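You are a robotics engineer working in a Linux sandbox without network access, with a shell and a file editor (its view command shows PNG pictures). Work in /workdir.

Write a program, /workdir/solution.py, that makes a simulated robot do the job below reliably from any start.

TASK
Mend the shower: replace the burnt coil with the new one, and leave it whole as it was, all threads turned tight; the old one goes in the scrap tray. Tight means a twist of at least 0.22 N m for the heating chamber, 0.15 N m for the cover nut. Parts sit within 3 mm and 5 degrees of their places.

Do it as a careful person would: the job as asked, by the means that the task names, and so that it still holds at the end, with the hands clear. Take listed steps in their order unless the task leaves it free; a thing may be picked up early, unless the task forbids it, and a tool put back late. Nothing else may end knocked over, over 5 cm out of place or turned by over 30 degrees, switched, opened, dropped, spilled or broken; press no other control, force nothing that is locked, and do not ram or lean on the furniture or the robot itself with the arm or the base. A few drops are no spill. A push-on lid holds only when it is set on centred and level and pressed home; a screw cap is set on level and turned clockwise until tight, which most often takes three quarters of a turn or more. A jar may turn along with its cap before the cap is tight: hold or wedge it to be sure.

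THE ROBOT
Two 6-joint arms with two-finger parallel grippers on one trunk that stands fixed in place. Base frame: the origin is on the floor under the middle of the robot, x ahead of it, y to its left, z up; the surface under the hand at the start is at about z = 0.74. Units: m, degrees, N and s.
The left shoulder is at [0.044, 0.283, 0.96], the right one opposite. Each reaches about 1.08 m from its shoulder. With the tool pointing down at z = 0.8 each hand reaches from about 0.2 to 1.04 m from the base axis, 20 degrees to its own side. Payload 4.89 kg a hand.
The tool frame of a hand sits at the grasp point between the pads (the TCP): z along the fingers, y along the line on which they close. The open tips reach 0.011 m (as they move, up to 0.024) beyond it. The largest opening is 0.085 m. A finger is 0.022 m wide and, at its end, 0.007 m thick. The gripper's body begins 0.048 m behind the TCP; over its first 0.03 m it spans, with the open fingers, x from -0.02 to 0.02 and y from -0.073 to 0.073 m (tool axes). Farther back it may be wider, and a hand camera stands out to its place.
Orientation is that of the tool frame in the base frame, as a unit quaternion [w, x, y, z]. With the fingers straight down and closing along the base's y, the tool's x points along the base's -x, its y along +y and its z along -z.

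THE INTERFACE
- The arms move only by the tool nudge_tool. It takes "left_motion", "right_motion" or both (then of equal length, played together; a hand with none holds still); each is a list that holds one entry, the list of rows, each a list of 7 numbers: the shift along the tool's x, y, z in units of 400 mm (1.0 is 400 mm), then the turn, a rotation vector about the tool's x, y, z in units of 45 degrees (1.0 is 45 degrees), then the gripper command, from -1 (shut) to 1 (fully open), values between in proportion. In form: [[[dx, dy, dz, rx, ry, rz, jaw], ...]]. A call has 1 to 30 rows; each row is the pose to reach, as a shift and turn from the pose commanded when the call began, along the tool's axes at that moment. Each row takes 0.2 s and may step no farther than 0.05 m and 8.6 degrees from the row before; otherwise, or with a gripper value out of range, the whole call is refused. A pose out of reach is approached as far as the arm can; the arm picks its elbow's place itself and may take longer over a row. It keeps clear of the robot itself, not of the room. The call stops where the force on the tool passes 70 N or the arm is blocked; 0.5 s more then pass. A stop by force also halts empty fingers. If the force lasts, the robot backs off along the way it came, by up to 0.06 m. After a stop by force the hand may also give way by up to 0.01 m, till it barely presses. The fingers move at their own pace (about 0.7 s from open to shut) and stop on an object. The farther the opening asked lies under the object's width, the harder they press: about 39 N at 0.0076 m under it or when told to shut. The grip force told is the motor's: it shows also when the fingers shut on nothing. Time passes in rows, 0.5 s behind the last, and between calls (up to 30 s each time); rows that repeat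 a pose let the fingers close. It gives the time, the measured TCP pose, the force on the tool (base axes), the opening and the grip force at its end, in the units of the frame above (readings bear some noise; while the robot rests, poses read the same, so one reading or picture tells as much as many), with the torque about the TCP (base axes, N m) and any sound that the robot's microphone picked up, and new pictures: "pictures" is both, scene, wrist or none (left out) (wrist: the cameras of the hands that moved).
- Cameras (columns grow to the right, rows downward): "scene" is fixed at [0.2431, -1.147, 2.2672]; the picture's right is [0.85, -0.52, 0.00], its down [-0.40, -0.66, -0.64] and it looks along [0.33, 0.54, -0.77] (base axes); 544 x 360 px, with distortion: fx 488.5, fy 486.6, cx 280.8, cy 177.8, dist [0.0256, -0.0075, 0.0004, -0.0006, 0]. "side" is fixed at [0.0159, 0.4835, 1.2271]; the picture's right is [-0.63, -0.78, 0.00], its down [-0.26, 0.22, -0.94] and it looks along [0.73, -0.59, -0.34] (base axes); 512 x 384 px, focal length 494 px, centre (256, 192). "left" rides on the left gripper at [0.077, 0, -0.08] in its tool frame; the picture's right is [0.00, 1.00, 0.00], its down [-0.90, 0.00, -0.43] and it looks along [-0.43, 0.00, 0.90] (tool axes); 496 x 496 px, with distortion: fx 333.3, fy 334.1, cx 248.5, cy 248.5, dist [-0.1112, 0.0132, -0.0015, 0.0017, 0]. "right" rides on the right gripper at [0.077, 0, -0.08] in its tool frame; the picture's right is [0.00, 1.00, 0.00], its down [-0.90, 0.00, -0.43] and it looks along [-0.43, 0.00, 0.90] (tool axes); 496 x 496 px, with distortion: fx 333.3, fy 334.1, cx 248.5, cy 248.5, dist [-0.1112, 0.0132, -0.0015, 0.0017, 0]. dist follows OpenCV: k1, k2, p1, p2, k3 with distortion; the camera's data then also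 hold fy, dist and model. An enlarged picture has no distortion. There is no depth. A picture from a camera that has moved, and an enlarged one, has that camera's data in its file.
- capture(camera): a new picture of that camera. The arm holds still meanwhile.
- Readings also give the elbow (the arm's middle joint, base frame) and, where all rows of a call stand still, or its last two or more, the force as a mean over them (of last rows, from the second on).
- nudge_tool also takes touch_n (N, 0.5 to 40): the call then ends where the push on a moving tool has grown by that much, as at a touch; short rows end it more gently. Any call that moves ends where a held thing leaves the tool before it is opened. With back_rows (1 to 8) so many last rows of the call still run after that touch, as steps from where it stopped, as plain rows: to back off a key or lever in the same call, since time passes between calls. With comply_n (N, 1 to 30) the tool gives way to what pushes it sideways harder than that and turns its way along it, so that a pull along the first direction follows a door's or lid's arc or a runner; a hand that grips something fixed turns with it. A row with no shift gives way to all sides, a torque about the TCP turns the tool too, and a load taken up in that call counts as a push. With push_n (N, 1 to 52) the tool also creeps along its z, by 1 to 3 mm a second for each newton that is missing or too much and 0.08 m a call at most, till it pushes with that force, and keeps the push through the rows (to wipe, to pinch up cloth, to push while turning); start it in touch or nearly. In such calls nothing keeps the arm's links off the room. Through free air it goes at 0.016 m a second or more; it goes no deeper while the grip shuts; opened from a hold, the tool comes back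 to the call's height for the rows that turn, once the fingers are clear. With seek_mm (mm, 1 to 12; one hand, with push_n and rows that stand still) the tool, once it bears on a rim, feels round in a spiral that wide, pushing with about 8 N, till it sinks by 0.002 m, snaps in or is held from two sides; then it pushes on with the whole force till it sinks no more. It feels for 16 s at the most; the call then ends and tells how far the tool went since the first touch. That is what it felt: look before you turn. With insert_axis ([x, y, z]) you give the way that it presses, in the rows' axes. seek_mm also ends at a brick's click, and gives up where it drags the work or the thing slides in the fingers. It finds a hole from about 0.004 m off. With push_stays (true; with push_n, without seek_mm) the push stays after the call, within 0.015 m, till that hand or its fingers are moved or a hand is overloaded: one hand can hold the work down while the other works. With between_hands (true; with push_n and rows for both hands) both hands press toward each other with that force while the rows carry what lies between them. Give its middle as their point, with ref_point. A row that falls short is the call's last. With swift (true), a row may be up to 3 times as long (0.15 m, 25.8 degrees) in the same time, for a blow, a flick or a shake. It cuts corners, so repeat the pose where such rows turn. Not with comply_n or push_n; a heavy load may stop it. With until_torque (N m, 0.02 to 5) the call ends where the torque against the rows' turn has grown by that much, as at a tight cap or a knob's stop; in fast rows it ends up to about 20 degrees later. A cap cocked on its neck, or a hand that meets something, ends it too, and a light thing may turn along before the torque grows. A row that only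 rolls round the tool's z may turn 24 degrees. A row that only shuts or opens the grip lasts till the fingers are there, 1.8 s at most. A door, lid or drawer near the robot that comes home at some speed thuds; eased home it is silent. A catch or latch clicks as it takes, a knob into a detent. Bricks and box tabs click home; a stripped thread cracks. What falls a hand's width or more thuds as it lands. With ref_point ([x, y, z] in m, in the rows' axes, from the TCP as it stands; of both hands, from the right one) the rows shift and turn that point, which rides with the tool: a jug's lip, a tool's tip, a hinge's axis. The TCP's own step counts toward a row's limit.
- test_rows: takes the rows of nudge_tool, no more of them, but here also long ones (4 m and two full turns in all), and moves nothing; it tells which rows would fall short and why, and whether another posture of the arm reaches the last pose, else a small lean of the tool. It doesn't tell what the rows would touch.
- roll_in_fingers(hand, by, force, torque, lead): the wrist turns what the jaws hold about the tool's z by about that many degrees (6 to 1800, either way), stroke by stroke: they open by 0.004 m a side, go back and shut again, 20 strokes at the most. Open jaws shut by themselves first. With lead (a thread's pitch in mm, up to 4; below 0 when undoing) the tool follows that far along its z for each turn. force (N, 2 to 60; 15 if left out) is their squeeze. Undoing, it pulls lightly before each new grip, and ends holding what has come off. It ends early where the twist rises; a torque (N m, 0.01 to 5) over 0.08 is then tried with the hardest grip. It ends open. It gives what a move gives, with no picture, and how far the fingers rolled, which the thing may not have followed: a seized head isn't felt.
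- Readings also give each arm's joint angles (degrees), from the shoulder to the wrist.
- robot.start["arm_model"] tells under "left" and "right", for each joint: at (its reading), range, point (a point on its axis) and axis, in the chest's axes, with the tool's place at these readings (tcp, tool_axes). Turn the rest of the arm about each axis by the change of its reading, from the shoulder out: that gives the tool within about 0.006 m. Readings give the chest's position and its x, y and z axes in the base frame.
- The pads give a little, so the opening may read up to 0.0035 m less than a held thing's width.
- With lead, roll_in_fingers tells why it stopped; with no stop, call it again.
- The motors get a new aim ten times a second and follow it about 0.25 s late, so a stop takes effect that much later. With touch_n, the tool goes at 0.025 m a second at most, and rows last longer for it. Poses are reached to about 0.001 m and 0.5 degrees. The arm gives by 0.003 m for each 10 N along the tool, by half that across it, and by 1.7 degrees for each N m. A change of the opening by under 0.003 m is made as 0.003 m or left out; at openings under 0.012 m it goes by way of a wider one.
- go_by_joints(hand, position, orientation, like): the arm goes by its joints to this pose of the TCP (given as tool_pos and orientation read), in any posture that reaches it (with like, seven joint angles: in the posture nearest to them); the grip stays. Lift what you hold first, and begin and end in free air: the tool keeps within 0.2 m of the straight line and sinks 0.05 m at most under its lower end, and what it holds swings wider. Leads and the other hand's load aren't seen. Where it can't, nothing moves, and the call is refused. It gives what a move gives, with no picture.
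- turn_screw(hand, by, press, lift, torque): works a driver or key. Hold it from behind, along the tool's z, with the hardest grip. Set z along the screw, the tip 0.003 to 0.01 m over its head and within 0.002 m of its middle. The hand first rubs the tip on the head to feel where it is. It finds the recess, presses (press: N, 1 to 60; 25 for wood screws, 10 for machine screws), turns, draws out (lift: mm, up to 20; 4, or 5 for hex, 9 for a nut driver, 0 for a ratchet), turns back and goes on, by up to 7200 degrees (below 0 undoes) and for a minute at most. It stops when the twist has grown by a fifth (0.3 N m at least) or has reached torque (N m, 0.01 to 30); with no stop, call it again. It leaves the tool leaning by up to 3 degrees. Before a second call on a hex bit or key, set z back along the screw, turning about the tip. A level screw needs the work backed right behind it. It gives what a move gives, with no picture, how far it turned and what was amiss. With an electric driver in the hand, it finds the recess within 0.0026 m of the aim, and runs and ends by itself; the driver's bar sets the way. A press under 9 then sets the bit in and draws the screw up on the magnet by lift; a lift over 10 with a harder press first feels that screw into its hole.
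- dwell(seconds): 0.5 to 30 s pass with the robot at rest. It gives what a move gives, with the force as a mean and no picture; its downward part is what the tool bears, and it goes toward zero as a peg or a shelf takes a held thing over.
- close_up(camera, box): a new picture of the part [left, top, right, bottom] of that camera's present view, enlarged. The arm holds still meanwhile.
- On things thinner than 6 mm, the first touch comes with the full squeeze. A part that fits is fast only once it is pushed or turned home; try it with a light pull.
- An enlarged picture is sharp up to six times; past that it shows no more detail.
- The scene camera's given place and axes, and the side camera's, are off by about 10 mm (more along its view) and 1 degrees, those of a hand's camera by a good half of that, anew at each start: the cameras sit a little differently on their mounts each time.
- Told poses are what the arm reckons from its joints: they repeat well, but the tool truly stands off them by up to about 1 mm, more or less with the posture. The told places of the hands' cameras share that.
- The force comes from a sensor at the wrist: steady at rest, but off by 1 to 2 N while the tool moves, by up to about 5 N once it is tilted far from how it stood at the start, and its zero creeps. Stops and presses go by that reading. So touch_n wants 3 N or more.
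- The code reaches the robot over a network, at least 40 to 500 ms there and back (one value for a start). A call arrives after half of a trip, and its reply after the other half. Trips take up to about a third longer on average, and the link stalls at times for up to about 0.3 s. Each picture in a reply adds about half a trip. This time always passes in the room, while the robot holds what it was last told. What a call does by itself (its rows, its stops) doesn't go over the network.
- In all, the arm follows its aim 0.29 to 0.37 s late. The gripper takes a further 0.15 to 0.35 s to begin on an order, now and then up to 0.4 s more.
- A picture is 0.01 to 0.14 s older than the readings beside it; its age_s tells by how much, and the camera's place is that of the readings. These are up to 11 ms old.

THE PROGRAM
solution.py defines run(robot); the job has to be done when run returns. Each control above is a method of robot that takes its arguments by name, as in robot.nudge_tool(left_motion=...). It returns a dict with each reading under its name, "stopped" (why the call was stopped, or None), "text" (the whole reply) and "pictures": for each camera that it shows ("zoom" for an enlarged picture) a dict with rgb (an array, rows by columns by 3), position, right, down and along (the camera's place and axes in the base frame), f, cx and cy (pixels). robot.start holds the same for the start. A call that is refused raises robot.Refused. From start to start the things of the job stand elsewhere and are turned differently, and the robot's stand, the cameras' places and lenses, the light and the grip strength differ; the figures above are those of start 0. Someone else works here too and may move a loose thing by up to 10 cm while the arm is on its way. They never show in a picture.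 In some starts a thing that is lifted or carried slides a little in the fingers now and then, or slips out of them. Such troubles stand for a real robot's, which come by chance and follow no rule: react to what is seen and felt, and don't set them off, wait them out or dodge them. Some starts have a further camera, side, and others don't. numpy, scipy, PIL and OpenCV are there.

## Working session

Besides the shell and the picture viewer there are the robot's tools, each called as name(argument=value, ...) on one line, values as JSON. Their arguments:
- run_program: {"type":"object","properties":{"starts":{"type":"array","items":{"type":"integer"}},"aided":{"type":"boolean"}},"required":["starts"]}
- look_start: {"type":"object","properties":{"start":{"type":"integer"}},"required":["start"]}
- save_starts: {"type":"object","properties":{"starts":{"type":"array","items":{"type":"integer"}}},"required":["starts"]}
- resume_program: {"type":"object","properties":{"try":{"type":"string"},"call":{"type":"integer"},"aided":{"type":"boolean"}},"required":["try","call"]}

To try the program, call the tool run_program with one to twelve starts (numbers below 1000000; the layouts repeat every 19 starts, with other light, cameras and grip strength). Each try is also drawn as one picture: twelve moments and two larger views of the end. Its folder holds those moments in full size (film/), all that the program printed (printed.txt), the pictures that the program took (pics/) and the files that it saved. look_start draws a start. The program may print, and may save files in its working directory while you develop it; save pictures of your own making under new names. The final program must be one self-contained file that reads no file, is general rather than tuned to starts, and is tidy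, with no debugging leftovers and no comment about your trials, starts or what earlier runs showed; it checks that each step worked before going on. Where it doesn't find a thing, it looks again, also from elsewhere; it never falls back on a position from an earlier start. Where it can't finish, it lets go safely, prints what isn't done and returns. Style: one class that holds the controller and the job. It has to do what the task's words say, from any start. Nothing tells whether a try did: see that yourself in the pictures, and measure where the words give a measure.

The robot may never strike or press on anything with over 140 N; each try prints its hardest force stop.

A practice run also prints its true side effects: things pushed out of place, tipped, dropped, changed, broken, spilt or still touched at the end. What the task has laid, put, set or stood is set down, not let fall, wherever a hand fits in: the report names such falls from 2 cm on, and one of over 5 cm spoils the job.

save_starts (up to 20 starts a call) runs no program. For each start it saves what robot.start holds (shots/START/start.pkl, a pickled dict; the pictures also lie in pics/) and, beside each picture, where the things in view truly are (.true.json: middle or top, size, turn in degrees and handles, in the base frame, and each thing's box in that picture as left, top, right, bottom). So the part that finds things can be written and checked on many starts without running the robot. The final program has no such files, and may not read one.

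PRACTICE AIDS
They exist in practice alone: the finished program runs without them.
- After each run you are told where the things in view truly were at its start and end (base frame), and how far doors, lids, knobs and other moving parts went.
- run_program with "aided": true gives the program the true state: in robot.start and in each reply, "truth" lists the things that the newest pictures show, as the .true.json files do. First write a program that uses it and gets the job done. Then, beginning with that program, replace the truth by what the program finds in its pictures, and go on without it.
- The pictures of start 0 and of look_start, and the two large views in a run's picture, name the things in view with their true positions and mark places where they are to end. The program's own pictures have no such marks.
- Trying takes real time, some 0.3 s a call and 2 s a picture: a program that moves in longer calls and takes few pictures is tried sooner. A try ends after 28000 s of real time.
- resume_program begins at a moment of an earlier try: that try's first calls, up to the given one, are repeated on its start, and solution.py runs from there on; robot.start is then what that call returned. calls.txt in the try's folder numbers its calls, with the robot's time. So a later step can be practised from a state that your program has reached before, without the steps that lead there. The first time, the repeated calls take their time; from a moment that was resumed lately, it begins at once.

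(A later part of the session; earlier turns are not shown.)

```bash
cd /workdir; cut -c1-230 runs/017_start3/log.txt | sed -n 1,175p
```

```text
  #1 t=4.7 nudge  p=[524.2, -309.8, 1117.7] F=[0.0, 0.0, 0.5] Tz=-0.02 w=85.1 g=0.1 j6=-2.9 
> survey()
  #2 t=7.2 nudge7  p=[659.7, -449.3, 1170.3] F=[-0.4, -0.3, 0.3] Tz=0.0 w=85.1 g=0.0 j6=-15.7 
  #3 t=None captu {}
  #4 t=10.8 nudge9  p=[660.2, -199.6, 1170.0] F=[0.0, -0.1, 0.2] Tz=-0.01 w=85.1 g=0.1 j6=8.2 
  #5 t=None captu {}
  #6 t=14.6 nudge10  p=[599.5, 80.5, 1169.7] F=[-0.3, -0.1, 0.3] Tz=-0.01 w=85.1 g=0.0 j6=32.5 
  #7 t=None captu {}
> calibrate([0.832, -0.208, 0.89])
  #8 t=18.9 nudge12  p=[716.3, -240.0, 1079.6] F=[-0.5, -0.4, 0.2] Tz=-0.01 w=85.1 g=0.0 j6=0.3 
  #9 t=None close {'box': [173, 209, 373, 409]}
  #10 t=21.7 nudge5  p=[753.3, -233.6, 1000.2] F=[-0.4, -0.8, 0.0] Tz=0.04 w=85.1 g=0.1 j6=0.2 
  #11 t=None close {'box': [140, 115, 407, 381]}
  #12 t=27.1 nudge18  p=[821.6, -215.2, 990.1] F=[-0.3, 0.1, -0.5] Tz=-0.01 w=85.1 g=0.2 j6=-130.0 
  #13 t=None close {'box': [29, 36, 376, 383]}
  #14 t=32.5 nudge18  p=[821.6, -215.1, 990.2] F=[-0.4, -0.5, -0.1] Tz=0.0 w=85.1 g=0.0 j6=0.1 
  #15 t=None close {'box': [97, 119, 415, 437]}
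  #16 t=37.9 nudge18  p=[821.6, -215.0, 990.3] F=[-0.3, 0.0, 0.1] Tz=-0.02 w=85.1 g=0.1 j6=130.3 
  #17 t=None close {'box': [106, 21, 458, 373]}
< calibrate -> True  
  shower [ 0.8603 -0.2007  0.7398] [0.3, -0.7] [-1.4, 4.3, -10.1] 0.12395125818020093
> find(new coil)
> measure(new coil, [0.6848, -0.2135, 0.7908])
  #18 t=43.5 nudge18  p=[675.1, -214.6, 835.1] F=[0.3, -0.5, 0.5] Tz=-0.02 w=85.1 g=0.2 j6=0.0 
  #19 t=None close {'box': [125, 175, 351, 401]}
> outline_pose(view, new coil)
< outline_pose -> ([0.6989, -0.2331, 0.7533], [-0.3796, 0.9251, 0.0])  0.15867874031819537
< measure -> True err=[1.2, -0.5, 0.3] truth=[0.688, -0.209, 0.753] yaw=-68.0 tilt=90 fresh=True 
> take_off(cover nut)
> seize(cover nut, ([0.8603, -0.2007, 0.9384], -154, 0, 0.0315))
  #20 t=46.0 nudge1  p=[675.1, -214.6, 835.0] F=[0.2, -0.3, 0.6] Tz=0.0 w=49.3 g=0.1 j6=0.2 
  #21 t=51.7 nudge23  p=[860.3, -200.5, 969.2] F=[-0.6, 0.0, 0.6] Tz=0.0 w=49.3 g=0.0 j6=159.9 
  #22 t=53.0 go_by  p=[860.2, -200.5, 969.3] F=[-0.4, 0.1, 0.5] Tz=-0.01 w=49.3 g=0.1 j6=159.9 
  #23 t=55.5 nudge7 {'touch_n': 6} p=[860.1, -200.6, 938.5] F=[0.0, -0.5, 0.9] Tz=-0.01 w=49.3 g=0.0 j6=159.9 
  #24 t=58.0 nudge1  p=[860.2, -200.8, 938.7] F=[0.1, -0.7, 3.1] Tz=-0.01 w=31.9 g=38.4 j6=159.9 
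> unscrew(cover nut)
  #25 t=62.1 nudge15  p=[860.1, -200.6, 939.9] F=[-0.7, -0.6, 0.3] Tz=-0.02 w=31.9 g=38.2 j6=-159.9 inhand=[-0.4, -0.6, 0.0] tilt=0 
  #26 t=63.8 nudge3  p=[860.1, -200.7, 940.0] F=[-0.5, -0.5, -7.6] Tz=0.02 w=31.9 g=38.0 j6=-159.9 inhand=[-0.4, -0.7, 0.1] tilt=0 
  #27 t=65.0 nudge1  p=[860.1, -200.7, 939.9] F=[-1.4, -0.4, -1.5] Tz=0.01 w=31.9 g=38.0 j6=-159.9 inhand=[-0.4, -0.7, 0.0] tilt=0 
  #28 t=66.7 nudge1  p=[860.1, -200.9, 938.9] F=[-0.2, -0.8, -0.1] Tz=0.0 w=44.0 g=0.0 j6=-159.9 
  #29 t=68.0 nudge1  p=[860.1, -200.9, 938.9] F=[0.1, -0.5, 0.1] Tz=-0.01 w=44.0 g=0.1 j6=-159.9 
  #30 t=72.1 nudge15  p=[860.1, -201.0, 939.4] F=[-0.3, -0.1, -0.3] Tz=0.0 w=44.0 g=0.1 j6=160.3 
  #31 t=74.0 nudge1  p=[860.1, -200.8, 939.4] F=[-0.2, 0.1, -0.2] Tz=0.0 w=31.6 g=38.8 j6=160.1 
  #32 t=78.1 nudge15  p=[860.0, -200.8, 940.8] F=[-0.4, -0.4, -0.1] Tz=-0.04 w=31.6 g=38.4 j6=-159.8 inhand=[-0.3, -0.8, 0.4] tilt=0 
  #33 t=79.8 nudge3  p=[860.0, -200.8, 940.9] F=[-0.8, -0.1, -10.6] Tz=0.01 w=31.6 g=38.6 j6=-159.7 inhand=[-0.3, -0.8, 0.5] tilt=0 
  #34 t=81.0 nudge1  p=[860.0, -200.8, 940.8] F=[-1.7, -0.1, -2.3] Tz=0.02 w=31.6 g=38.6 j6=-159.8 inhand=[-0.3, -0.8, 0.4] tilt=0 
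  #35 t=82.9 nudge1  p=[860.0, -200.8, 940.9] F=[-0.4, -0.2, -0.4] Tz=-0.01 w=43.7 g=0.0 j6=-159.8 
  #36 t=84.2 nudge1  p=[860.0, -200.8, 940.8] F=[-0.2, -0.2, -0.3] Tz=0.0 w=43.7 g=0.1 j6=-159.8 
  #37 t=88.3 nudge15  p=[860.3, -200.7, 940.7] F=[-0.2, -0.2, -0.4] Tz=-0.01 w=43.7 g=0.1 j6=160.0 
  #38 t=90.6 nudge1  p=[860.3, -200.7, 941.0] F=[0.2, -0.5, -0.1] Tz=-0.02 w=31.6 g=38.7 j6=159.9 
  #39 t=94.7 nudge15  p=[860.6, -200.7, 942.2] F=[-0.3, -0.1, 0.0] Tz=-0.03 w=31.6 g=38.8 j6=-160.0 inhand=[-0.6, -0.5, 0.6] tilt=0 
  #40 t=96.4 nudge3  p=[860.6, -200.7, 942.3] F=[-0.6, 0.1, -10.1] Tz=-0.04 w=31.6 g=38.8 j6=-159.9 inhand=[-0.6, -0.5, 0.7] tilt=0 
  #41 t=97.7 nudge1  p=[860.6, -200.7, 942.3] F=[-1.4, -0.2, -2.1] Tz=-0.02 w=31.6 g=38.2 j6=-159.9 inhand=[-0.6, -0.5, 0.7] tilt=0 
  #42 t=99.4 nudge1  p=[860.6, -200.7, 942.3] F=[-0.2, -0.2, -0.3] Tz=-0.01 w=43.1 g=0.0 j6=-159.9 
  #43 t=100.7 nudge1  p=[860.6, -200.7, 942.3] F=[-0.2, -0.3, -0.1] Tz=-0.01 w=43.1 g=0.0 j6=-159.9 
  #44 t=104.7 nudge15  p=[860.7, -200.7, 942.4] F=[-0.4, -0.9, 0.2] Tz=-0.01 w=43.1 g=0.1 j6=160.2 
  #45 t=107.0 nudge1  p=[860.7, -200.5, 942.6] F=[-0.5, 0.3, 0.2] Tz=0.0 w=31.9 g=38.9 j6=160.0 
  #46 t=111.1 nudge15  p=[860.5, -200.7, 943.4] F=[0.3, -0.4, 2.6] Tz=-0.03 w=31.9 g=39.3 j6=-160.2 inhand=[-0.4, -0.5, 0.5] tilt=0 
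  #47 t=112.8 nudge3  p=[860.6, -200.7, 943.4] F=[0.1, 0.0, -7.3] Tz=-0.01 w=31.9 g=38.7 j6=-160.0 inhand=[-0.4, -0.5, 0.5] tilt=0 
  #48 t=115.0 nudge1  p=[860.5, -200.7, 943.4] F=[-0.5, -0.5, 4.2] Tz=-0.03 w=31.6 g=38.2 j6=-160.0 inhand=[-0.4, -0.5, 0.5] tilt=0 
  #49 t=118.0 nudge1  p=[860.5, -200.6, 944.4] F=[0.2, -0.3, -0.1] Tz=-0.01 w=43.7 g=0.0 j6=-160.0 
  #50 t=119.3 nudge1  p=[860.5, -200.6, 944.4] F=[0.2, -0.2, -0.2] Tz=-0.01 w=43.7 g=0.1 j6=-160.0 
  #51 t=123.4 nudge15  p=[860.4, -200.9, 943.0] F=[-1.0, 0.1, 0.0] Tz=-0.01 w=43.7 g=0.1 j6=160.1 
  #52 t=125.9 nudge1  p=[860.3, -200.7, 943.3] F=[-1.1, 0.6, 0.1] Tz=-0.01 w=31.9 g=38.8 j6=160.0 
  #53 t=129.9 nudge15  p=[860.3, -200.7, 944.3] F=[0.2, 0.1, 0.1] Tz=-0.02 w=31.9 g=38.7 j6=-160.0 inhand=[-0.5, -0.6, -0.5] tilt=0 
  #54 t=131.6 nudge3  p=[860.3, -200.7, 944.3] F=[-0.3, 0.1, -9.8] Tz=0.01 w=31.9 g=39.0 j6=-159.9 inhand=[-0.5, -0.6, -0.5] tilt=0 
  #55 t=132.9 nudge1  p=[860.3, -200.7, 944.3] F=[-1.4, -0.1, -2.2] Tz=0.01 w=31.9 g=38.9 j6=-159.9 inhand=[-0.5, -0.6, -0.5] tilt=0 
  #56 t=134.6 nudge1  p=[860.3, -200.7, 944.3] F=[0.0, -0.2, 0.0] Tz=-0.01 w=43.7 g=0.1 j6=-159.9 
  #57 t=135.9 nudge1  p=[860.3, -200.7, 944.3] F=[0.1, 0.1, 0.3] Tz=-0.01 w=43.7 g=0.1 j6=-159.9 
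  #58 t=140.0 nudge15  p=[860.4, -200.6, 944.0] F=[-1.0, -0.2, 0.0] Tz=-0.01 w=43.7 g=0.1 j6=159.9 
  #59 t=141.9 nudge1  p=[860.4, -200.5, 944.2] F=[-1.1, 0.1, 0.0] Tz=-0.01 w=31.6 g=38.8 j6=160.0 
  #60 t=145.9 nudge15  p=[860.4, -200.7, 945.2] F=[0.1, -0.3, 0.1] Tz=-0.03 w=31.6 g=39.1 j6=-160.0 inhand=[-0.4, -0.6, -0.5] tilt=0 
  #61 t=147.6 nudge3  p=[860.4, -200.7, 945.3] F=[-0.6, -0.2, -10.0] Tz=0.0 w=31.6 g=38.8 j6=-160.0 inhand=[-0.4, -0.6, -0.4] tilt=0 
  #62 t=148.9 nudge1  p=[860.4, -200.7, 945.2] F=[-1.7, -0.5, -2.4] Tz=0.0 w=31.6 g=38.5 j6=-160.0 inhand=[-0.4, -0.6, -0.5] tilt=0 
  #63 t=150.6 nudge1  p=[860.4, -200.7, 945.3] F=[-0.3, -0.3, -0.2] Tz=-0.01 w=43.1 g=0.0 j6=-160.0 
  #64 t=151.9 nudge1  p=[860.4, -200.7, 945.3] F=[-0.5, -0.2, -0.3] Tz=-0.02 w=43.1 g=0.0 j6=-160.0 
  #65 t=156.0 nudge15  p=[860.5, -200.7, 945.0] F=[-0.5, -0.7, -0.1] Tz=-0.01 w=43.1 g=0.1 j6=160.3 
  #66 t=158.3 nudge1  p=[860.4, -200.5, 945.1] F=[-0.5, 0.6, 0.2] Tz=-0.01 w=31.6 g=39.1 j6=160.2 
  #67 t=162.4 nudge15  p=[860.2, -200.9, 945.9] F=[0.0, -0.1, -0.3] Tz=-0.01 w=31.6 g=39.0 j6=-159.8 inhand=[-0.2, -0.9, 0.3] tilt=0 
  #68 t=164.1 nudge3  p=[860.1, -201.0, 949.8] F=[-0.1, -0.5, -0.6] Tz=-0.02 w=31.6 g=38.9 j6=-159.7 inhand=[-0.1, -1.0, 0.2] tilt=0 
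> lift_off(cover nut)
  #69 t=165.6 nudge2 {'touch_n': 15} p=[860.1, -200.9, 956.3] F=[0.1, -0.3, -0.5] Tz=-0.03 w=31.6 g=39.1 j6=-159.7 inhand=[-0.1, -0.9, -0.3] tilt=0 
> park()
> set_down([0.78, -0.34, 0.7398], -4.319, 0)
  #70 t=171.7 nudge25  p=[779.8, -339.9, 782.0] F=[0.0, -0.4, 0.0] Tz=-0.01 w=31.6 g=38.4 j6=-0.2 inhand=[0.0, 0.9, 0.4] tilt=0 
  #71 t=174.3 nudge8 {'touch_n': 4} p=[780.1, -339.6, 767.7] F=[-0.6, -0.8, 0.5] Tz=-0.01 w=31.6 g=38.7 j6=-0.2 inhand=[0.3, 0.6, 0.1] tilt=0 STOP stopped in row 8 (right hand): the force on the tool changed by as much as was aske
  #72 t=175.8 nudge3 {'touch_n': 4} p=[780.1, -339.6, 767.7] F=[-0.7, -0.7, 0.8] Tz=-0.01 w=31.6 g=38.4 j6=-0.2 inhand=[0.3, 0.6, 0.1] tilt=0 STOP stopped in row 3 (right hand): the force on the tool changed by as much as was aske
  #73 t=177.5 nudge1  p=[780.2, -339.6, 767.7] F=[-0.8, -0.9, 0.4] Tz=-0.01 w=47.6 g=0.1 j6=-0.3 
> find(cover nut)
> measure(cover nut, [0.7803, -0.3396, 0.7501])
  #74 t=179.4 nudge1  p=[779.6, -340.4, 767.8] F=[-0.1, -0.6, 0.3] Tz=-0.01 w=85.1 g=0.1 j6=0.2 
  #75 t=181.1 nudge3  p=[770.2, -339.5, 844.3] F=[0.0, -0.8, -0.2] Tz=-0.02 w=85.1 g=0.2 j6=0.2 
  #76 t=None close {'box': [169, 172, 313, 316]}
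> outline_pose(view, cover nut)
< outline_pose -> ([0.7796, -0.3397, 0.7401], [0.0, 0.0, 1.0])  0.469695068090274
< measure -> True err=[-0.4, -0.7, 0.1] truth=[0.78, -0.339, 0.75] yaw=-179.0 tilt=0 fresh=True 
> take_off(rubber washer)
> seize(rubber washer, ([0.8603, -0.2007, 0.9279], 6.03, 0, 0.035))
  #77 t=183.8 nudge1  p=[770.3, -339.5, 844.2] F=[-0.3, -0.8, 0.1] Tz=-0.01 w=53.2 g=0.1 j6=-0.3 
  #78 t=186.7 nudge9  p=[859.8, -200.5, 948.7] F=[-0.6, -0.3, -0.1] Tz=0.0 w=53.2 g=0.0 j6=0.2 
  #79 t=188.0 go_by  p=[859.9, -200.7, 949.3] F=[-0.3, -0.1, 0.0] Tz=-0.01 w=53.2 g=0.1 j6=0.2 
  #80 t=190.1 nudge5 {'touch_n': 6} p=[860.2, -200.9, 928.0] F=[-0.6, -0.8, -0.3] Tz=0.01 w=53.2 g=0.1 j6=0.2 
  #81 t=192.4 nudge1  p=[860.2, -200.9, 928.1] F=[-0.5, -0.9, -0.2] Tz=-0.01 w=34.7 g=29.9 j6=0.2 
> lift_off(rubber washer)
  #82 t=194.7 nudge6 {'touch_n': 15} p=[859.9, -200.7, 953.8] F=[-0.3, -0.3, -0.7] Tz=-0.02 w=34.7 g=30.3 j6=0.2 inhand=[-0.1, 0.7, -0.5] tilt=0 
> park()
> set_down([0.74, -0.08, 0.7398], 16.41, 0)
  #83 t=198.2 nudge12  p=[740.2, -79.8, 779.8] F=[0.2, -0.7, 0.0] Tz=-0.01 w=34.7 g=30.2 j6=0.2 inhand=[0.1, 0.8, -0.5] tilt=0 
  #84 t=200.8 nudge8 {'touch_n': 4} p=[740.0, -79.9, 765.0] F=[0.0, -0.4, 0.7] Tz=-0.01 w=34.7 g=30.2 j6=0.1 inhand=[-0.2, 0.8, -0.3] tilt=0 STOP stopped in row 8 (right hand): the force on the tool changed by as much as was asked
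  #85 t=202.5 nudge1  p=[739.9, -79.9, 764.9] F=[-0.1, -0.4, 0.2] Tz=-0.01 w=51.5 g=0.2 j6=0.1 
> find(rubber washer)
> measure(rubber washer, [0.7401, -0.0798, 0.7437])
  #86 t=204.4 nudge1  p=[739.9, -79.9, 765.0] F=[-0.2, -0.1, 0.0] Tz=-0.01 w=85.1 g=0.1 j6=0.1 
  #87 t=206.1 nudge3  p=[730.5, -82.4, 835.0] F=[0.1, -0.6, 0.0] Tz=-0.02 w=85.1 g=0.0 j6=0.2 
  #88 t=None close {'box': [168, 175, 311, 317]}
> outline_pose(view, rubber washer)
< outline_pose -> ([0.7404, -0.08, 0.7397], [0.0, 0.0, 1.0])  0.2452125166290089
< measure -> True err=[0.4, -1.0, -0.3] truth=[0.74, -0.079, 0.744] yaw=-80.0 tilt=0 fresh=True 
> take_off(spray cover)
> seize(spray cover, ([0.8603, -0.2007, 0.9145], 6.03, 0, 0.04))
  #89 t=208.8 nudge1  p=[729.7, -82.8, 834.6] F=[-0.6, -0.6, 0.0] Tz=-0.01 w=58.5 g=0.0 j6=0.1 
  #90 t=211.7 nudge9  p=[860.2, -200.4, 940.7] F=[-0.6, -0.7, -0.1] Tz=-0.01 w=58.5 g=0.0 j6=0.1 
  #91 t=212.9 go_by  p=[860.4, -200.5, 940.7] F=[-0.7, -0.7, -0.2] Tz=-0.02 w=58.5 g=0.0 j6=0.1 
  #92 t=215.2 nudge6 {'touch_n': 6} p=[860.6, -200.6, 914.1] F=[-0.7, -0.5, 0.9] Tz=0.0 w=58.5 g=0.1 j6=0.1 
  #93 t=217.5 nudge1  p=[860.6, -200.6, 914.3] F=[-0.9, -0.3, 1.4] Tz=-0.01 w=39.5 g=38.8 j6=0.1 
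> lift_off(spray cover)
  #94 t=220.4 nudge9 {'touch_n': 15} p=[860.8, -200.7, 959.3] F=[-0.7, 0.0, -0.4] Tz=-0.01 w=39.5 g=38.6 j6=0.1 inhand=[0.4, 0.8, 0.3] tilt=0 
  #95 t=222.7 nudge6 {'touch_n': 15} p=[843.5, -205.5, 980.2] F=[-0.3, -0.3, -0.2] Tz=-0.02 w=39.5 g=38.6 j6=-0.1 inhand=[0.0, 0.5, 0.2] tilt=0 
  #96 t=225.8 nudge10 {'touch_n': 15} p=[843.6, -205.8, 1029.1] F=[0.6, -0.4, -0.8] Tz=-0.02 w=39.5 g=39.0 j6=-0.1 inhand=[0.1, 0.9, 0.1] tilt=0 
> park()
> set_down([0.86, -0.5, 0.7398], -15.3, 0)
  #97 t=229.7 nudge14  p=[860.6, -500.3, 853.0] F=[-0.9, -0.7, -0.1] Tz=-0.01 w=39.5 g=38.6 j6=-0.1 inhand=[0.2, 0.0, 0.0] tilt=0 
  #98 t=232.4 nudge8 {'touch_n': 4} p=[860.8, -500.0, 838.8] F=[-0.2, -0.5, 0.0] Tz=0.01 w=39.5 g=38.7 j6=0.0 inhand=[-0.5, 0.0, -0.2] tilt=0 STOP stopped in row 8 (right hand): the force on the tool changed by as much as was aske
  #99 t=233.9 nudge3 {'touch_n': 4} p=[860.9, -500.0, 838.8] F=[-0.1, -0.6, 0.3] Tz=0.0 w=39.5 g=38.4 j6=0.0 inhand=[-0.2, 1.0, -0.2] tilt=0 STOP stopped in row 3 (right hand): the force on the tool changed by as much as was asked
  #100 t=235.6 nudge1  p=[860.8, -500.0, 838.8] F=[-0.3, -0.6, 0.2] Tz=0.0 w=55.7 g=0.1 j6=0.0 
> find(spray cover)
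> measure(spray cover, [0.8606, -0.4999, 0.7838])
  #101 t=237.3 nudge1  p=[860.9, -500.0, 838.8] F=[-0.1, -0.5, 0.3] Tz=0.0 w=85.1 g=0.0 j6=0.0 
  #102 t=239.2 nudge4  p=[851.0, -497.6, 911.3] F=[0.1, -0.6, -0.2] Tz=0.0 w=85.1 g=0.0 j6=0.0 
  #103 t=None close {'box': [96, 78, 388, 370]}
< measure -> True err=[-0.2, -1.7, -0.2] truth=[0.861, -0.499, 0.784] yaw=-111.0 tilt=0 fresh=True 
> take_off(heating chamber)
> seize(heating chamber, ([0.8603, -0.2007, 0.8814], -154, 0, 0.0525))
  #104 t=241.6 nudge1  p=[851.0, -497.2, 911.2] F=[-0.1, -1.3, 0.0] Tz=-0.02 w=70.3 g=0.1 j6=0.0 
  #105 t=246.5 nudge19  p=[859.9, -200.8, 958.0] F=[-1.4, -0.7, 0.1] Tz=-0.03 w=70.3 g=0.0 j6=160.1 
  #106 t=247.8 go_by  p=[859.9, -201.1, 958.2] F=[-1.0, -1.0, -0.1] Tz=-0.02 w=70.3 g=0.1 j6=160.0 
  #107 t=252.1 nudge16 {'touch_n': 6} p=[860.5, -200.5, 881.7] F=[0.2, -0.7, -0.1] Tz=0.0 w=70.3 g=0.1 j6=160.0 
  #108 t=254.6 nudge1  p=[860.4, -200.4, 881.8] F=[-0.1, -1.0, -0.4] Tz=0.0 w=52.9 g=38.0 j6=160.0 
> unscrew(heating chamber)
  #109 t=258.7 nudge15  p=[860.5, -200.6, 884.0] F=[-0.2, -0.6, 0.1] Tz=-0.06 w=52.9 g=38.6 j6=-160.0 
  #110 t=260.4 nudge3  p=[860.5, -200.6, 884.1] F=[-0.4, -0.7, -10.1] Tz=-0.01 w=52.9 g=38.3 j6=-160.0 
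  #111 t=261.7 nudge1  p=[860.5, -200.6, 884.1] F=[-2.0, -0.8, -2.3] Tz=0.0 w=52.9 g=38.9 j6=-160.0 
  #112 t=263.4 nudge1  p=[860.5, -200.6, 884.1] F=[-0.4, -0.9, -0.1] Tz=-0.01 w=64.7 g=0.1 j6=-160.0 
  #113 t=264.7 nudge1  p=[860.5, -200.6, 884.1] F=[-0.2, -1.0, -0.5] Tz=0.0 w=64.7 g=0.1 j6=-160.0 
  #114 t=268.8 nudge15  p=[860.6, -200.6, 883.7] F=[-0.3, -0.5, -0.4] Tz=-0.01 w=64.7 g=0.1 j6=159.9 
  #115 t=271.2 nudge1  p=[860.6, -200.4, 883.8] F=[0.0, -0.8, -0.5] Tz=-0.01 w=52.9 g=39.2 j6=159.8 
  #116 t=275.3 nudge15  p=[860.4, -200.7, 886.1] F=[-0.7, 0.0, 0.4] Tz=-0.06 w=52.9 g=38.8 j6=-159.9 
  #117 t=276.9 nudge3  p=[860.4, -200.7, 886.1] F=[-0.6, -0.2, -9.8] Tz=-0.04 w=52.9 g=38.8 j6=-160.0 
  #118 t=278.2 nudge1  p=[860.4, -200.7, 886.1] F=[-2.1, -0.6, -1.9] Tz=-0.03 w=52.9 g=39.1 j6=-160.0 
  #119 t=279.9 nudge1  p=[860.4, -200.7, 886.1] F=[-1.0, -0.3, -0.1] Tz=-0.02 w=64.7 g=0.0 j6=-160.0 
  #120 t=281.2 nudge1  p=[860.4, -200.7, 886.1] F=[-0.6, -0.4, -0.3] Tz=-0.02 w=64.7 g=0.1 j6=-160.0 
  #121 t=285.3 nudge15  p=[860.3, -200.7, 886.3] F=[0.0, -1.5, 0.0] Tz=-0.02 w=64.7 g=0.1 j6=160.0 
  #122 t=287.8 nudge1  p=[860.2, -200.5, 886.5] F=[-0.2, -1.0, 2.7] Tz=-0.02 w=52.9 g=38.8 j6=159.9 
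  #123 t=291.9 nudge15  p=[860.0, -200.7, 887.5] F=[-1.2, -0.8, -0.7] Tz=-0.01 w=52.9 g=38.6 j6=-160.1 
  #124 t=293.6 nudge3  p=[860.0, -200.9, 891.9] F=[-0.8, -0.9, -0.4] Tz=-0.02 w=52.9 g=38.6 j6=-160.0 
> lift_off(heating chamber)
  #125 t=296.3 nudge8 {'touch_n': 15} p=[860.0, -200.5, 932.4] F=[-0.5, -0.5, -0.7] Tz=-0.02 w=52.9 g=38.0 j6=-160.0 
> park()
> set_down([0.64, -0.36, 0.7398], -7.38, 0)
  #126 t=302.4 nudge25  p=[639.6, -359.9, 821.9] F=[-0.1, -0.6, -0.8] Tz=-0.02 w=52.9 g=38.8 j6=0.0 
  #127 t=304.9 nudge8 {'touch_n': 4} p=[639.7, -360.2, 807.2] F=[-0.7, -0.5, 0.8] Tz=-0.01 w=52.9 g=38.5 j6=-0.1 STOP stopped in row 8 (right hand): the force on the tool changed by as much as was asked; the commanded pose now l
  #128 t=306.4 nudge3 {'touch_n': 4} p=[639.7, -360.1, 807.2] F=[-0.4, -0.6, 0.7] Tz=-0.01 w=52.9 g=38.6 j6=-0.1 STOP stopped in row 3 (right hand): the force on the tool changed by as much as was asked; the commanded pose now l
  #129 t=308.1 nudge1  p=[639.7, -360.1, 807.3] F=[-0.4, -0.5, 0.1] Tz=-0.01 w=68.9 g=0.0 j6=-0.1 
> find(heating chamber)
> measure(heating chamber, [0.6398, -0.3601, 0.7941])
```

```bash
cd /workdir; cut -c1-200 runs/017_start3/log.txt | sed -n '176,$p' | sed 's/stopped in row \([0-9]*\) (right hand): the/r\1/' | grep -v "nudge1  " | cut -c1-175
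```

```text
  #131 t=312.1 nudge6  p=[629.4, -358.8, 932.6] F=[-0.3, -0.6, -0.6] Tz=-0.03 w=85.1 g=0.1 j6=-0.1 
  #132 t=None close {'box': [126, 103, 358, 335]}
> outline_pose(view, heating chamber)
< outline_pose -> ([0.6398, -0.3601, 0.7401], [0.0, 0.0, 1.0])  0.4403085756569582
< measure -> True err=[-0.2, -0.1, 0.1] truth=[0.64, -0.36, 0.794] yaw=-24.0 tilt=0 fresh=True 
> scrap_burnt_coil()
> find_tray()
  #133 t=317.4 nudge17  p=[599.3, 80.1, 1169.8] F=[-0.3, -1.4, 0.1] Tz=-0.01 w=85.1 g=0.0 j6=32.2 
  #134 t=None captu {}
> seize(burnt coil, ([0.8552, -0.2013, 0.8581], 6.03, 15, 0.0267))
  #136 t=324.4 nudge16  p=[855.6, -201.6, 897.5] F=[-0.7, -1.3, 0.2] Tz=0.02 w=45.1 g=0.0 j6=0.0 
  #137 t=325.7 go_by  p=[855.2, -201.2, 897.7] F=[-0.9, -1.2, 0.1] Tz=0.02 w=45.1 g=0.1 j6=0.0 
  #138 t=328.4 nudge8 {'touch_n': 6} p=[855.4, -201.0, 857.9] F=[-0.5, -1.2, 0.5] Tz=0.04 w=45.1 g=0.1 j6=0.0 
  #140 t=333.9 nudge11  p=[855.5, -201.2, 878.5] F=[-1.2, -1.2, -0.2] Tz=0.01 w=26.9 g=38.5 j6=0.0 inhand=[0.2, 0.7, -0.4] tilt=0  heard: pop
> lift_off(burnt coil)
  #141 t=335.2 nudge1 {'touch_n': 15} p=[855.7, -201.3, 879.3] F=[-0.9, -1.9, -0.2] Tz=0.04 w=26.9 g=38.5 j6=0.0 inhand=[0.6, 0.8, 0.3] tilt=0 
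  #142 t=338.7 nudge12  p=[807.6, 120.8, 854.0] F=[-0.7, -1.1, -0.2] Tz=0.0 w=26.9 g=39.1 j6=0.3 inhand=[-0.4, 0.9, 0.2] tilt=0 
  #143 t=None captu {}
> set_down([0.8123, 0.123, 0.7438], 27.52, 15)
  #144 t=340.9 nudge2  p=[807.7, 120.5, 809.0] F=[-1.1, -1.6, 0.4] Tz=0.02 w=26.9 g=39.1 j6=0.3 inhand=[0.0, 0.3, 0.1] tilt=0 
  #145 t=343.6 nudge8 {'touch_n': 4} p=[808.2, 120.9, 794.3] F=[-0.7, -0.4, 0.9] Tz=-0.02 w=26.9 g=38.8 j6=0.3 inhand=[0.0, 1.0, -0.6] tilt=0 STOP r8 force on the tool 
  #146 t=345.2 nudge3 {'touch_n': 4} p=[808.1, 120.9, 794.3] F=[-0.7, -0.7, 0.9] Tz=-0.01 w=26.9 g=38.9 j6=0.3 inhand=[-0.1, 1.0, -0.6] tilt=0 STOP r3 force on the tool
> fit_coil()
> find(new coil)
> measure(new coil, [0.6892, -0.2095, 0.7533])
  #149 t=353.1 nudge13  p=[678.7, -211.3, 834.7] F=[-0.1, -0.2, 0.1] Tz=-0.01 w=85.1 g=0.0 j6=-0.2 
  #150 t=None close {'box': [148, 160, 335, 347]}
> outline_pose(view, new coil)
< outline_pose -> ([0.6988, -0.2335, 0.7533], [-0.3801, 0.9249, 0.0])  0.12897703164695418
< measure -> True err=[1.1, -0.9, 0.3] truth=[0.688, -0.209, 0.753] yaw=-68.0 tilt=90 fresh=True 
> seize(new coil, ([0.6816, -0.1917, 0.7674], 112.3, -45, 0.0267))
  #152 t=360.1 nudge16  p=[681.4, -191.6, 806.0] F=[0.2, -2.3, -1.1] Tz=0.07 w=45.1 g=0.1 j6=-88.5 
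  #153 t=361.3 go_by  p=[681.4, -191.6, 805.9] F=[0.3, -2.2, -1.0] Tz=0.06 w=45.1 g=0.1 j6=-88.4 
  #154 t=364.0 nudge8 {'touch_n': 6} p=[681.3, -191.7, 767.5] F=[-0.1, -2.0, -1.2] Tz=0.1 w=45.1 g=0.0 j6=-88.4 
> insert(new coil, 6.03, 45)
  #156 t=371.6 nudge21  p=[845.6, -202.3, 874.0] F=[-0.1, -1.5, -0.5] Tz=0.13 w=26.9 g=39.2 j6=0.1 inhand=[-0.1, 1.0, -1.0] tilt=0 
  #157 t=372.9 go_by  p=[845.5, -202.3, 874.0] F=[-0.4, -1.0, -0.6] Tz=0.09 w=26.9 g=38.6 j6=0.0 inhand=[-0.2, 0.9, -0.9] tilt=0 
> check_hold()
  #158 t=None captu {}
< check_hold -> None  
  #159 t=376.6 nudge9 {'touch_n': 4} p=[846.0, -202.1, 853.8] F=[-1.2, -1.2, 0.4] Tz=0.09 w=26.9 g=38.4 j6=0.0 inhand=[-0.7, 0.7, -0.8] tilt=0 STOP r9 force on the tool
> press_home(new coil)
  #160 t=378.3 nudge3  p=[845.9, -202.0, 853.7] F=[-1.1, -1.4, 3.5] Tz=0.1 w=26.9 g=38.9 j6=0.0 inhand=[-0.8, 0.6, -0.8] tilt=0 
  #161 t=380.0 nudge3  p=[845.9, -202.0, 853.6] F=[-1.3, -1.6, 6.9] Tz=0.11 w=26.9 g=39.1 j6=0.0 inhand=[-0.7, 0.6, -0.9] tilt=0 
  #162 t=381.7 nudge3  p=[845.9, -201.9, 853.5] F=[-1.1, -1.5, 10.4] Tz=0.1 w=26.9 g=38.3 j6=0.0 inhand=[-0.7, 0.5, -0.9] tilt=0 
  #163 t=383.4 nudge3  p=[846.1, -201.8, 853.4] F=[-1.4, -1.5, 13.5] Tz=0.1 w=26.9 g=38.4 j6=0.1 inhand=[-0.6, 0.4, -1.2] tilt=1 
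  #164 t=385.0 nudge3  p=[845.9, -202.2, 852.2] F=[-2.3, -2.2, 16.0] Tz=0.08 w=26.9 g=39.3 j6=0.1 inhand=[-0.9, 0.8, -1.1] tilt=0  heard: snap
> leave_fitted(new coil)
< leave_fitted -> None err=[0.3, -0.7, -0.7] truth=[0.86, -0.2, 0.834] yaw=-174.0 tilt=0 fresh=True 
> put_on(heating chamber)
> find(heating chamber)
> measure(heating chamber, [0.6398, -0.3601, 0.7941])
  #167 t=393.2 nudge11  p=[629.4, -358.6, 933.0] F=[-0.1, -0.2, -0.6] Tz=0.0 w=84.8 g=0.1 j6=-0.1 
  #168 t=None close {'box': [126, 102, 358, 334]}
> outline_pose(view, heating chamber)
< outline_pose -> ([0.6397, -0.3603, 0.7401], [0.0, 0.0, 1.0])  0.45333194464963256
< measure -> True err=[-0.3, -0.3, 0.1] truth=[0.64, -0.36, 0.794] yaw=-24.0 tilt=0 fresh=True 
> seize(heating chamber, ([0.6397, -0.3603, 0.8067], -7.412, 0, 0.0525))
  #170 t=397.2 nudge2  p=[639.3, -360.0, 883.7] F=[-0.5, 0.3, -0.3] Tz=-0.01 w=70.8 g=0.1 j6=-0.2 
  #171 t=398.5 go_by  p=[639.3, -360.1, 883.9] F=[-0.3, 0.1, -0.6] Tz=-0.01 w=70.8 g=0.0 j6=-0.2 
  #172 t=402.8 nudge16 {'touch_n': 6} p=[639.7, -359.9, 807.0] F=[-0.6, -0.2, 0.0] Tz=-0.03 w=70.8 g=0.0 j6=-0.1 
> insert(heating chamber, 166, 0)
  #174 t=411.6 nudge26  p=[860.2, -200.5, 932.0] F=[-0.1, -0.9, -0.9] Tz=-0.01 w=52.9 g=37.7 j6=-160.0 inhand=[-0.3, -0.5, -0.1] tilt=0 
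  #175 t=412.9 go_by  p=[860.1, -200.7, 932.0] F=[-0.4, -0.6, -0.4] Tz=-0.02 w=52.9 g=37.8 j6=-160.0 inhand=[-0.3, -0.7, -0.1] tilt=0 
> check_hold()
  #176 t=None captu {}
< check_hold -> None  
  #177 t=418.1 nudge17 {'touch_n': 4} p=[860.3, -200.7, 887.3] F=[-0.7, -0.4, -0.3] Tz=0.0 w=52.9 g=38.4 j6=-160.0 inhand=[-0.5, -0.6, 0.2] tilt=0 STOP r17 force on the
> screw_home(heating chamber)
  #179 t=424.1 nudge18 {'until_torque': 0.15} p=[860.3, -200.5, 885.1] F=[-0.6, -1.2, 2.6] Tz=0.04 w=52.9 g=38.7 j6=159.9 inhand=[-0.1, -0.6, 0.0] tilt=0 
  #182 t=431.3 nudge15  p=[860.1, -200.5, 884.1] F=[-0.5, -1.0, -0.5] Tz=-0.01 w=64.7 g=0.0 j6=-160.1 
  #184 t=438.3 nudge18 {'until_torque': 0.15} p=[860.3, -200.5, 882.0] F=[-0.8, -0.8, 1.0] Tz=0.03 w=52.9 g=38.9 j6=160.1 inhand=[-0.2, -0.6, -0.2] tilt=0 
  #187 t=445.4 nudge15  p=[860.0, -200.4, 881.6] F=[-0.4, -1.3, 0.5] Tz=-0.02 w=64.7 g=0.2 j6=-159.9 
  #189 t=449.7 nudge18 {'until_torque': 0.15} p=[860.1, -200.5, 881.4] F=[-0.6, -0.4, 0.1] Tz=-0.25 w=52.9 g=38.7 j6=-91.2 inhand=[-0.9, 0.0, 0.4] tilt=0 STOP r6 torque
> tighten(heating chamber)
< tighten -> True err=[-0.1, -1.0, 0.4] truth=[0.86, -0.2, 0.869] yaw=148.0 tilt=0 fresh=True 
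> leave_fitted(heating chamber)
< leave_fitted -> None err=[0.3, -0.7, -0.2] truth=[0.86, -0.2, 0.869] yaw=148.0 tilt=0 fresh=True 
> put_on(spray cover)
> find(spray cover)
> measure(spray cover, [0.8608, -0.5007, 0.7838])
  #198 t=465.0 nudge13  p=[855.6, -498.6, 912.1] F=[-0.6, 0.2, -0.1] Tz=-0.01 w=85.1 g=0.0 j6=-0.8 
  #199 t=466.3 go_by  p=[851.0, -498.1, 912.3] F=[0.1, -0.7, -0.6] Tz=-0.02 w=85.1 g=0.1 j6=0.1 
  #200 t=None close {'box': [97, 78, 388, 369]}
< measure -> True err=[-0.1, -1.1, -0.2] truth=[0.861, -0.499, 0.784] yaw=-111.0 tilt=0 fresh=True 
> seize(spray cover, ([0.8609, -0.5001, 0.839], -15.29, 0, 0.04))
  #202 t=470.4 nudge2  p=[860.8, -500.0, 865.1] F=[-0.4, -0.4, 0.8] Tz=-0.01 w=58.5 g=0.1 j6=0.1 
  #203 t=471.7 go_by  p=[860.5, -500.0, 865.0] F=[-0.5, -0.3, 0.7] Tz=-0.01 w=58.5 g=0.1 j6=0.1 
  #204 t=474.0 nudge6 {'touch_n': 6} p=[860.6, -500.4, 839.2] F=[-0.4, -0.2, -0.3] Tz=-0.02 w=58.5 g=0.1 j6=0.1 
! seize: the fingers missed the spray cover
! put_on: the fingers missed the spray cover
PRINT Trying again: the fingers missed the spray cover.
> empty_hand()
> put_on(spray cover)
> find(spray cover)
> measure(spray cover, [0.8609, -0.5001, 0.7838])
  #207 t=480.3 nudge4  p=[851.0, -497.3, 911.9] F=[-0.4, -0.1, -0.3] Tz=-0.02 w=85.1 g=0.1 j6=0.1 
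  #208 t=None close {'box': [97, 79, 388, 370]}
  #209 t=482.5 nudge2  p=[908.1, -488.5, 912.0] F=[-1.0, -0.1, -0.3] Tz=-0.01 w=85.1 g=0.0 j6=0.3 
  #210 t=None close {'box': [97, 79, 388, 370]}
< measure -> True err=[0.2, -1.1, -0.2] truth=[0.918, -0.49, 0.784] yaw=-111.0 tilt=0 fresh=True 
> seize(spray cover, ([0.9182, -0.4911, 0.839], -13.69, 0, 0.04))
  #212 t=486.5 nudge2  p=[918.1, -490.6, 865.1] F=[-0.8, -0.4, 0.0] Tz=-0.01 w=58.5 g=0.0 j6=-0.2 
  #213 t=487.8 go_by  p=[918.1, -490.6, 865.1] F=[-1.1, -0.5, 0.0] Tz=-0.01 w=58.5 g=0.1 j6=-0.2 
  #214 t=490.1 nudge6 {'touch_n': 6} p=[918.1, -490.8, 838.9] F=[-0.9, -0.7, 0.2] Tz=0.0 w=58.5 g=0.1 j6=-0.2 
> insert(spray cover, 7.443, 0)
  #216 t=496.6 nudge16  p=[843.0, -205.7, 1029.3] F=[-0.9, -0.4, -0.8] Tz=0.01 w=39.5 g=38.3 j6=-1.7 inhand=[0.8, 0.8, 0.1] tilt=0 
  #217 t=499.7 nudge10 {'touch_n': 10} p=[843.0, -205.4, 980.2] F=[-0.7, -1.2, -1.2] Tz=-0.01 w=39.5 g=38.6 j6=-1.6 inhand=[-0.1, 0.4, 0.0] tilt=0 
  #218 t=502.0 nudge6 {'touch_n': 10} p=[860.5, -200.4, 960.0] F=[-0.9, -0.3, -0.9] Tz=0.0 w=39.5 g=38.9 j6=-1.4 inhand=[0.4, 0.4, -0.2] tilt=0 
  #219 t=503.3 go_by  p=[860.5, -200.4, 959.8] F=[-1.0, -0.5, -0.7] Tz=-0.01 w=39.5 g=39.2 j6=-1.4 inhand=[0.4, 0.4, 0.6] tilt=0 
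> check_hold()
  #220 t=None captu {}
< check_hold -> None  
  #221 t=508.5 nudge17 {'touch_n': 4} p=[860.5, -201.0, 914.5] F=[-0.8, -0.6, 1.1] Tz=-0.02 w=39.5 g=39.3 j6=-1.4 inhand=[0.3, 1.0, 0.3] tilt=0 STOP r17 force on the to
> leave_fitted(spray cover)
< leave_fitted -> None err=[0.3, -0.7, 0.3] truth=[0.86, -0.2, 0.859] yaw=-90.0 tilt=0 fresh=True 
> put_on(rubber washer)
> find(rubber washer)
> measure(rubber washer, [0.7404, -0.08, 0.7437])
  #224 t=515.1 nudge10  p=[730.4, -83.2, 835.1] F=[0.0, -0.3, -0.1] Tz=-0.01 w=85.1 g=0.1 j6=-0.1 
  #225 t=None close {'box': [170, 176, 313, 318]}
> outline_pose(view, rubber washer)
< outline_pose -> ([0.74, -0.0799, 0.7397], [0.0, 0.0, 1.0])  0.224740299002997
< measure -> True err=[-0.0, -0.9, -0.3] truth=[0.74, -0.079, 0.744] yaw=-80.0 tilt=0 fresh=True 
> seize(rubber washer, ([0.74, -0.0799, 0.7648], 16.42, 0, 0.035))
  #227 t=519.2 nudge2  p=[739.4, -79.5, 785.8] F=[-0.1, -0.1, 0.3] Tz=-0.01 w=53.2 g=0.1 j6=-0.1 
  #228 t=520.5 go_by  p=[739.4, -79.7, 785.9] F=[-0.8, -0.1, 0.1] Tz=0.01 w=53.2 g=0.0 j6=-0.1 
  #229 t=522.6 nudge5 {'touch_n': 6} p=[739.5, -79.5, 764.5] F=[-0.7, -0.4, -0.5] Tz=0.0 w=53.2 g=0.0 j6=-0.1 
> insert(rubber washer, 6.03, 0)
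  #231 t=528.8 nudge13  p=[859.4, -201.0, 954.0] F=[-0.5, -0.3, -0.5] Tz=-0.01 w=32.5 g=20.9 j6=0.2 inhand=[0.7, 1.0, -0.3] tilt=0 
  #232 t=530.1 go_by  p=[859.4, -200.9, 953.8] F=[-0.4, -0.1, -0.6] Tz=-0.01 w=32.5 g=20.9 j6=0.2 inhand=[0.7, 0.9, -0.5] tilt=0 
> check_hold()
  #233 t=None captu {}
< check_hold -> None  
  #234 t=534.0 nudge10 {'touch_n': 4} p=[859.4, -201.1, 927.4] F=[-0.8, -0.6, 0.9] Tz=-0.01 w=34.7 g=25.2 j6=0.2 inhand=[-0.3, 1.0, -0.9] tilt=1 STOP r10 force on the t
> leave_fitted(rubber washer)
< leave_fitted -> None err=[0.3, -0.7, -0.2] truth=[0.86, -0.2, 0.907] yaw=-91.0 tilt=0 fresh=True 
> put_on(cover nut)
> find(cover nut)
> measure(cover nut, [0.7796, -0.3397, 0.7501])
  #237 t=540.7 nudge10  p=[769.3, -338.9, 844.7] F=[0.0, -0.8, 0.5] Tz=-0.01 w=85.1 g=0.1 j6=0.1 
  #238 t=None close {'box': [168, 172, 312, 316]}
> outline_pose(view, cover nut)
< outline_pose -> ([0.7794, -0.3395, 0.7401], [0.0, 0.0, 1.0])  0.4624805335292914
< measure -> True err=[-0.6, -0.5, 0.1] truth=[0.78, -0.339, 0.75] yaw=-179.0 tilt=0 fresh=True 
> seize(cover nut, ([0.7794, -0.3395, 0.7677], -4.28, 0, 0.0315))
  #240 t=545.0 nudge2  p=[778.7, -339.1, 798.5] F=[-0.6, -0.6, -0.2] Tz=0.0 w=49.3 g=0.0 j6=0.2 
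  #241 t=546.2 go_by  p=[778.7, -339.2, 798.6] F=[-0.4, -0.7, -0.4] Tz=-0.01 w=49.3 g=0.1 j6=0.2 
  #242 t=548.7 nudge7 {'touch_n': 6} p=[779.5, -339.4, 768.2] F=[-0.3, 0.1, 0.1] Tz=-0.01 w=49.3 g=0.0 j6=0.2 
> insert(cover nut, 166, 0)
  #244 t=557.4 nudge26  p=[859.7, -200.8, 956.6] F=[-0.3, -0.8, 0.1] Tz=0.0 w=31.6 g=38.5 j6=-160.2 inhand=[-1.2, -0.6, 0.5] tilt=0 
  #245 t=558.6 go_by  p=[859.7, -200.8, 956.9] F=[-0.4, -0.8, 0.2] Tz=0.0 w=31.6 g=38.4 j6=-160.1 inhand=[-1.2, -0.6, -0.2] tilt=0 
> check_hold()
  #246 t=None captu {}
< check_hold -> None  
  #247 t=561.5 nudge5 {'touch_n': 4} p=[860.9, -200.7, 946.8] F=[0.1, -0.6, 0.6] Tz=-0.01 w=31.6 g=38.2 j6=-160.1 inhand=[-1.4, -0.4, 0.7] tilt=0 STOP r5 force on the t
> screw_home(cover nut)
  #249 t=567.6 nudge18 {'until_torque': 0.09999999999999999} p=[860.8, -200.4, 945.7] F=[1.1, 2.0, 2.7] Tz=0.01 w=31.6 g=38.1 j6=160.5 inhand=[-0.9, -0.8, 0.6] tilt=0 
  #252 t=575.1 nudge15  p=[860.3, -200.5, 944.4] F=[-0.8, -0.7, -0.4] Tz=0.0 w=43.7 g=0.1 j6=-160.6 
  #254 t=581.7 nudge18 {'until_torque': 0.09999999999999999} p=[860.3, -200.7, 943.9] F=[-1.3, -0.2, -0.1] Tz=0.02 w=31.6 g=38.7 j6=160.1 inhand=[-0.8, -0.7, 0.8] tilt=0 
  #257 t=588.8 nudge15  p=[860.4, -200.7, 943.6] F=[-0.7, -0.5, -0.2] Tz=-0.01 w=43.1 g=0.1 j6=-160.2 
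  #259 t=597.0 nudge18 {'until_torque': 0.09999999999999999} p=[860.4, -200.6, 942.3] F=[-0.7, -0.4, 0.0] Tz=0.02 w=31.9 g=38.3 j6=160.1 inhand=[-0.5, -0.7, 0.4] tilt=0 
  #262 t=604.0 nudge15  p=[860.5, -200.5, 942.6] F=[-1.2, -0.6, -0.2] Tz=0.0 w=43.7 g=0.0 j6=-160.2 
  #264 t=611.6 nudge18 {'until_torque': 0.09999999999999999} p=[860.4, -200.7, 941.9] F=[-0.1, -0.4, 2.5] Tz=0.01 w=31.6 g=38.1 j6=160.2 inhand=[-0.1, -0.8, 0.5] tilt=0 
  #267 t=618.7 nudge15  p=[860.1, -200.5, 941.1] F=[-1.1, -0.7, -0.2] Tz=-0.02 w=43.7 g=0.0 j6=-160.5 
  #269 t=625.7 nudge18 {'until_torque': 0.09999999999999999} p=[860.2, -200.8, 940.4] F=[-0.1, -0.6, 0.4] Tz=0.02 w=31.1 g=39.0 j6=160.0 inhand=[-0.2, -0.8, 0.6] tilt=0 
  #272 t=632.8 nudge15  p=[860.1, -200.9, 940.3] F=[-0.8, -0.5, 0.0] Tz=-0.02 w=43.1 g=0.1 j6=-159.9 
  #274 t=640.1 nudge18 {'until_torque': 0.09999999999999999} p=[860.3, -200.8, 939.3] F=[-0.2, -0.4, -0.2] Tz=0.0 w=31.9 g=38.8 j6=160.0 inhand=[-0.2, -0.8, 0.5] tilt=0 
  #277 t=647.2 nudge15  p=[860.4, -200.7, 939.5] F=[-0.5, -0.6, 0.3] Tz=-0.01 w=44.0 g=0.1 j6=-160.1 
  #279 t=653.5 nudge18 {'until_torque': 0.09999999999999999} p=[860.2, -200.7, 938.8] F=[-0.5, 0.2, 0.4] Tz=-0.12 w=31.6 g=38.4 j6=77.2 inhand=[0.6, 0.0, 0.7] tilt=0 STOP stop
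> tighten(cover nut)
< tighten -> True err=[0.2, -0.6, 0.7] truth=[0.86, -0.2, 0.921] yaw=-21.0 tilt=0 fresh=True 
> leave_fitted(cover nut)
< leave_fitted -> None err=[0.3, -0.7, -0.2] truth=[0.86, -0.2, 0.921] yaw=-21.0 tilt=0 fresh=True 
PRINT The shower is mended.
> withdraw()
> empty_hand()
  #286 t=666.1 nudge17  p=[500.0, -400.8, 1150.2] F=[-0.2, -0.1, -0.5] Tz=0.0 w=47.3 g=0.0 j6=-15.5 
```

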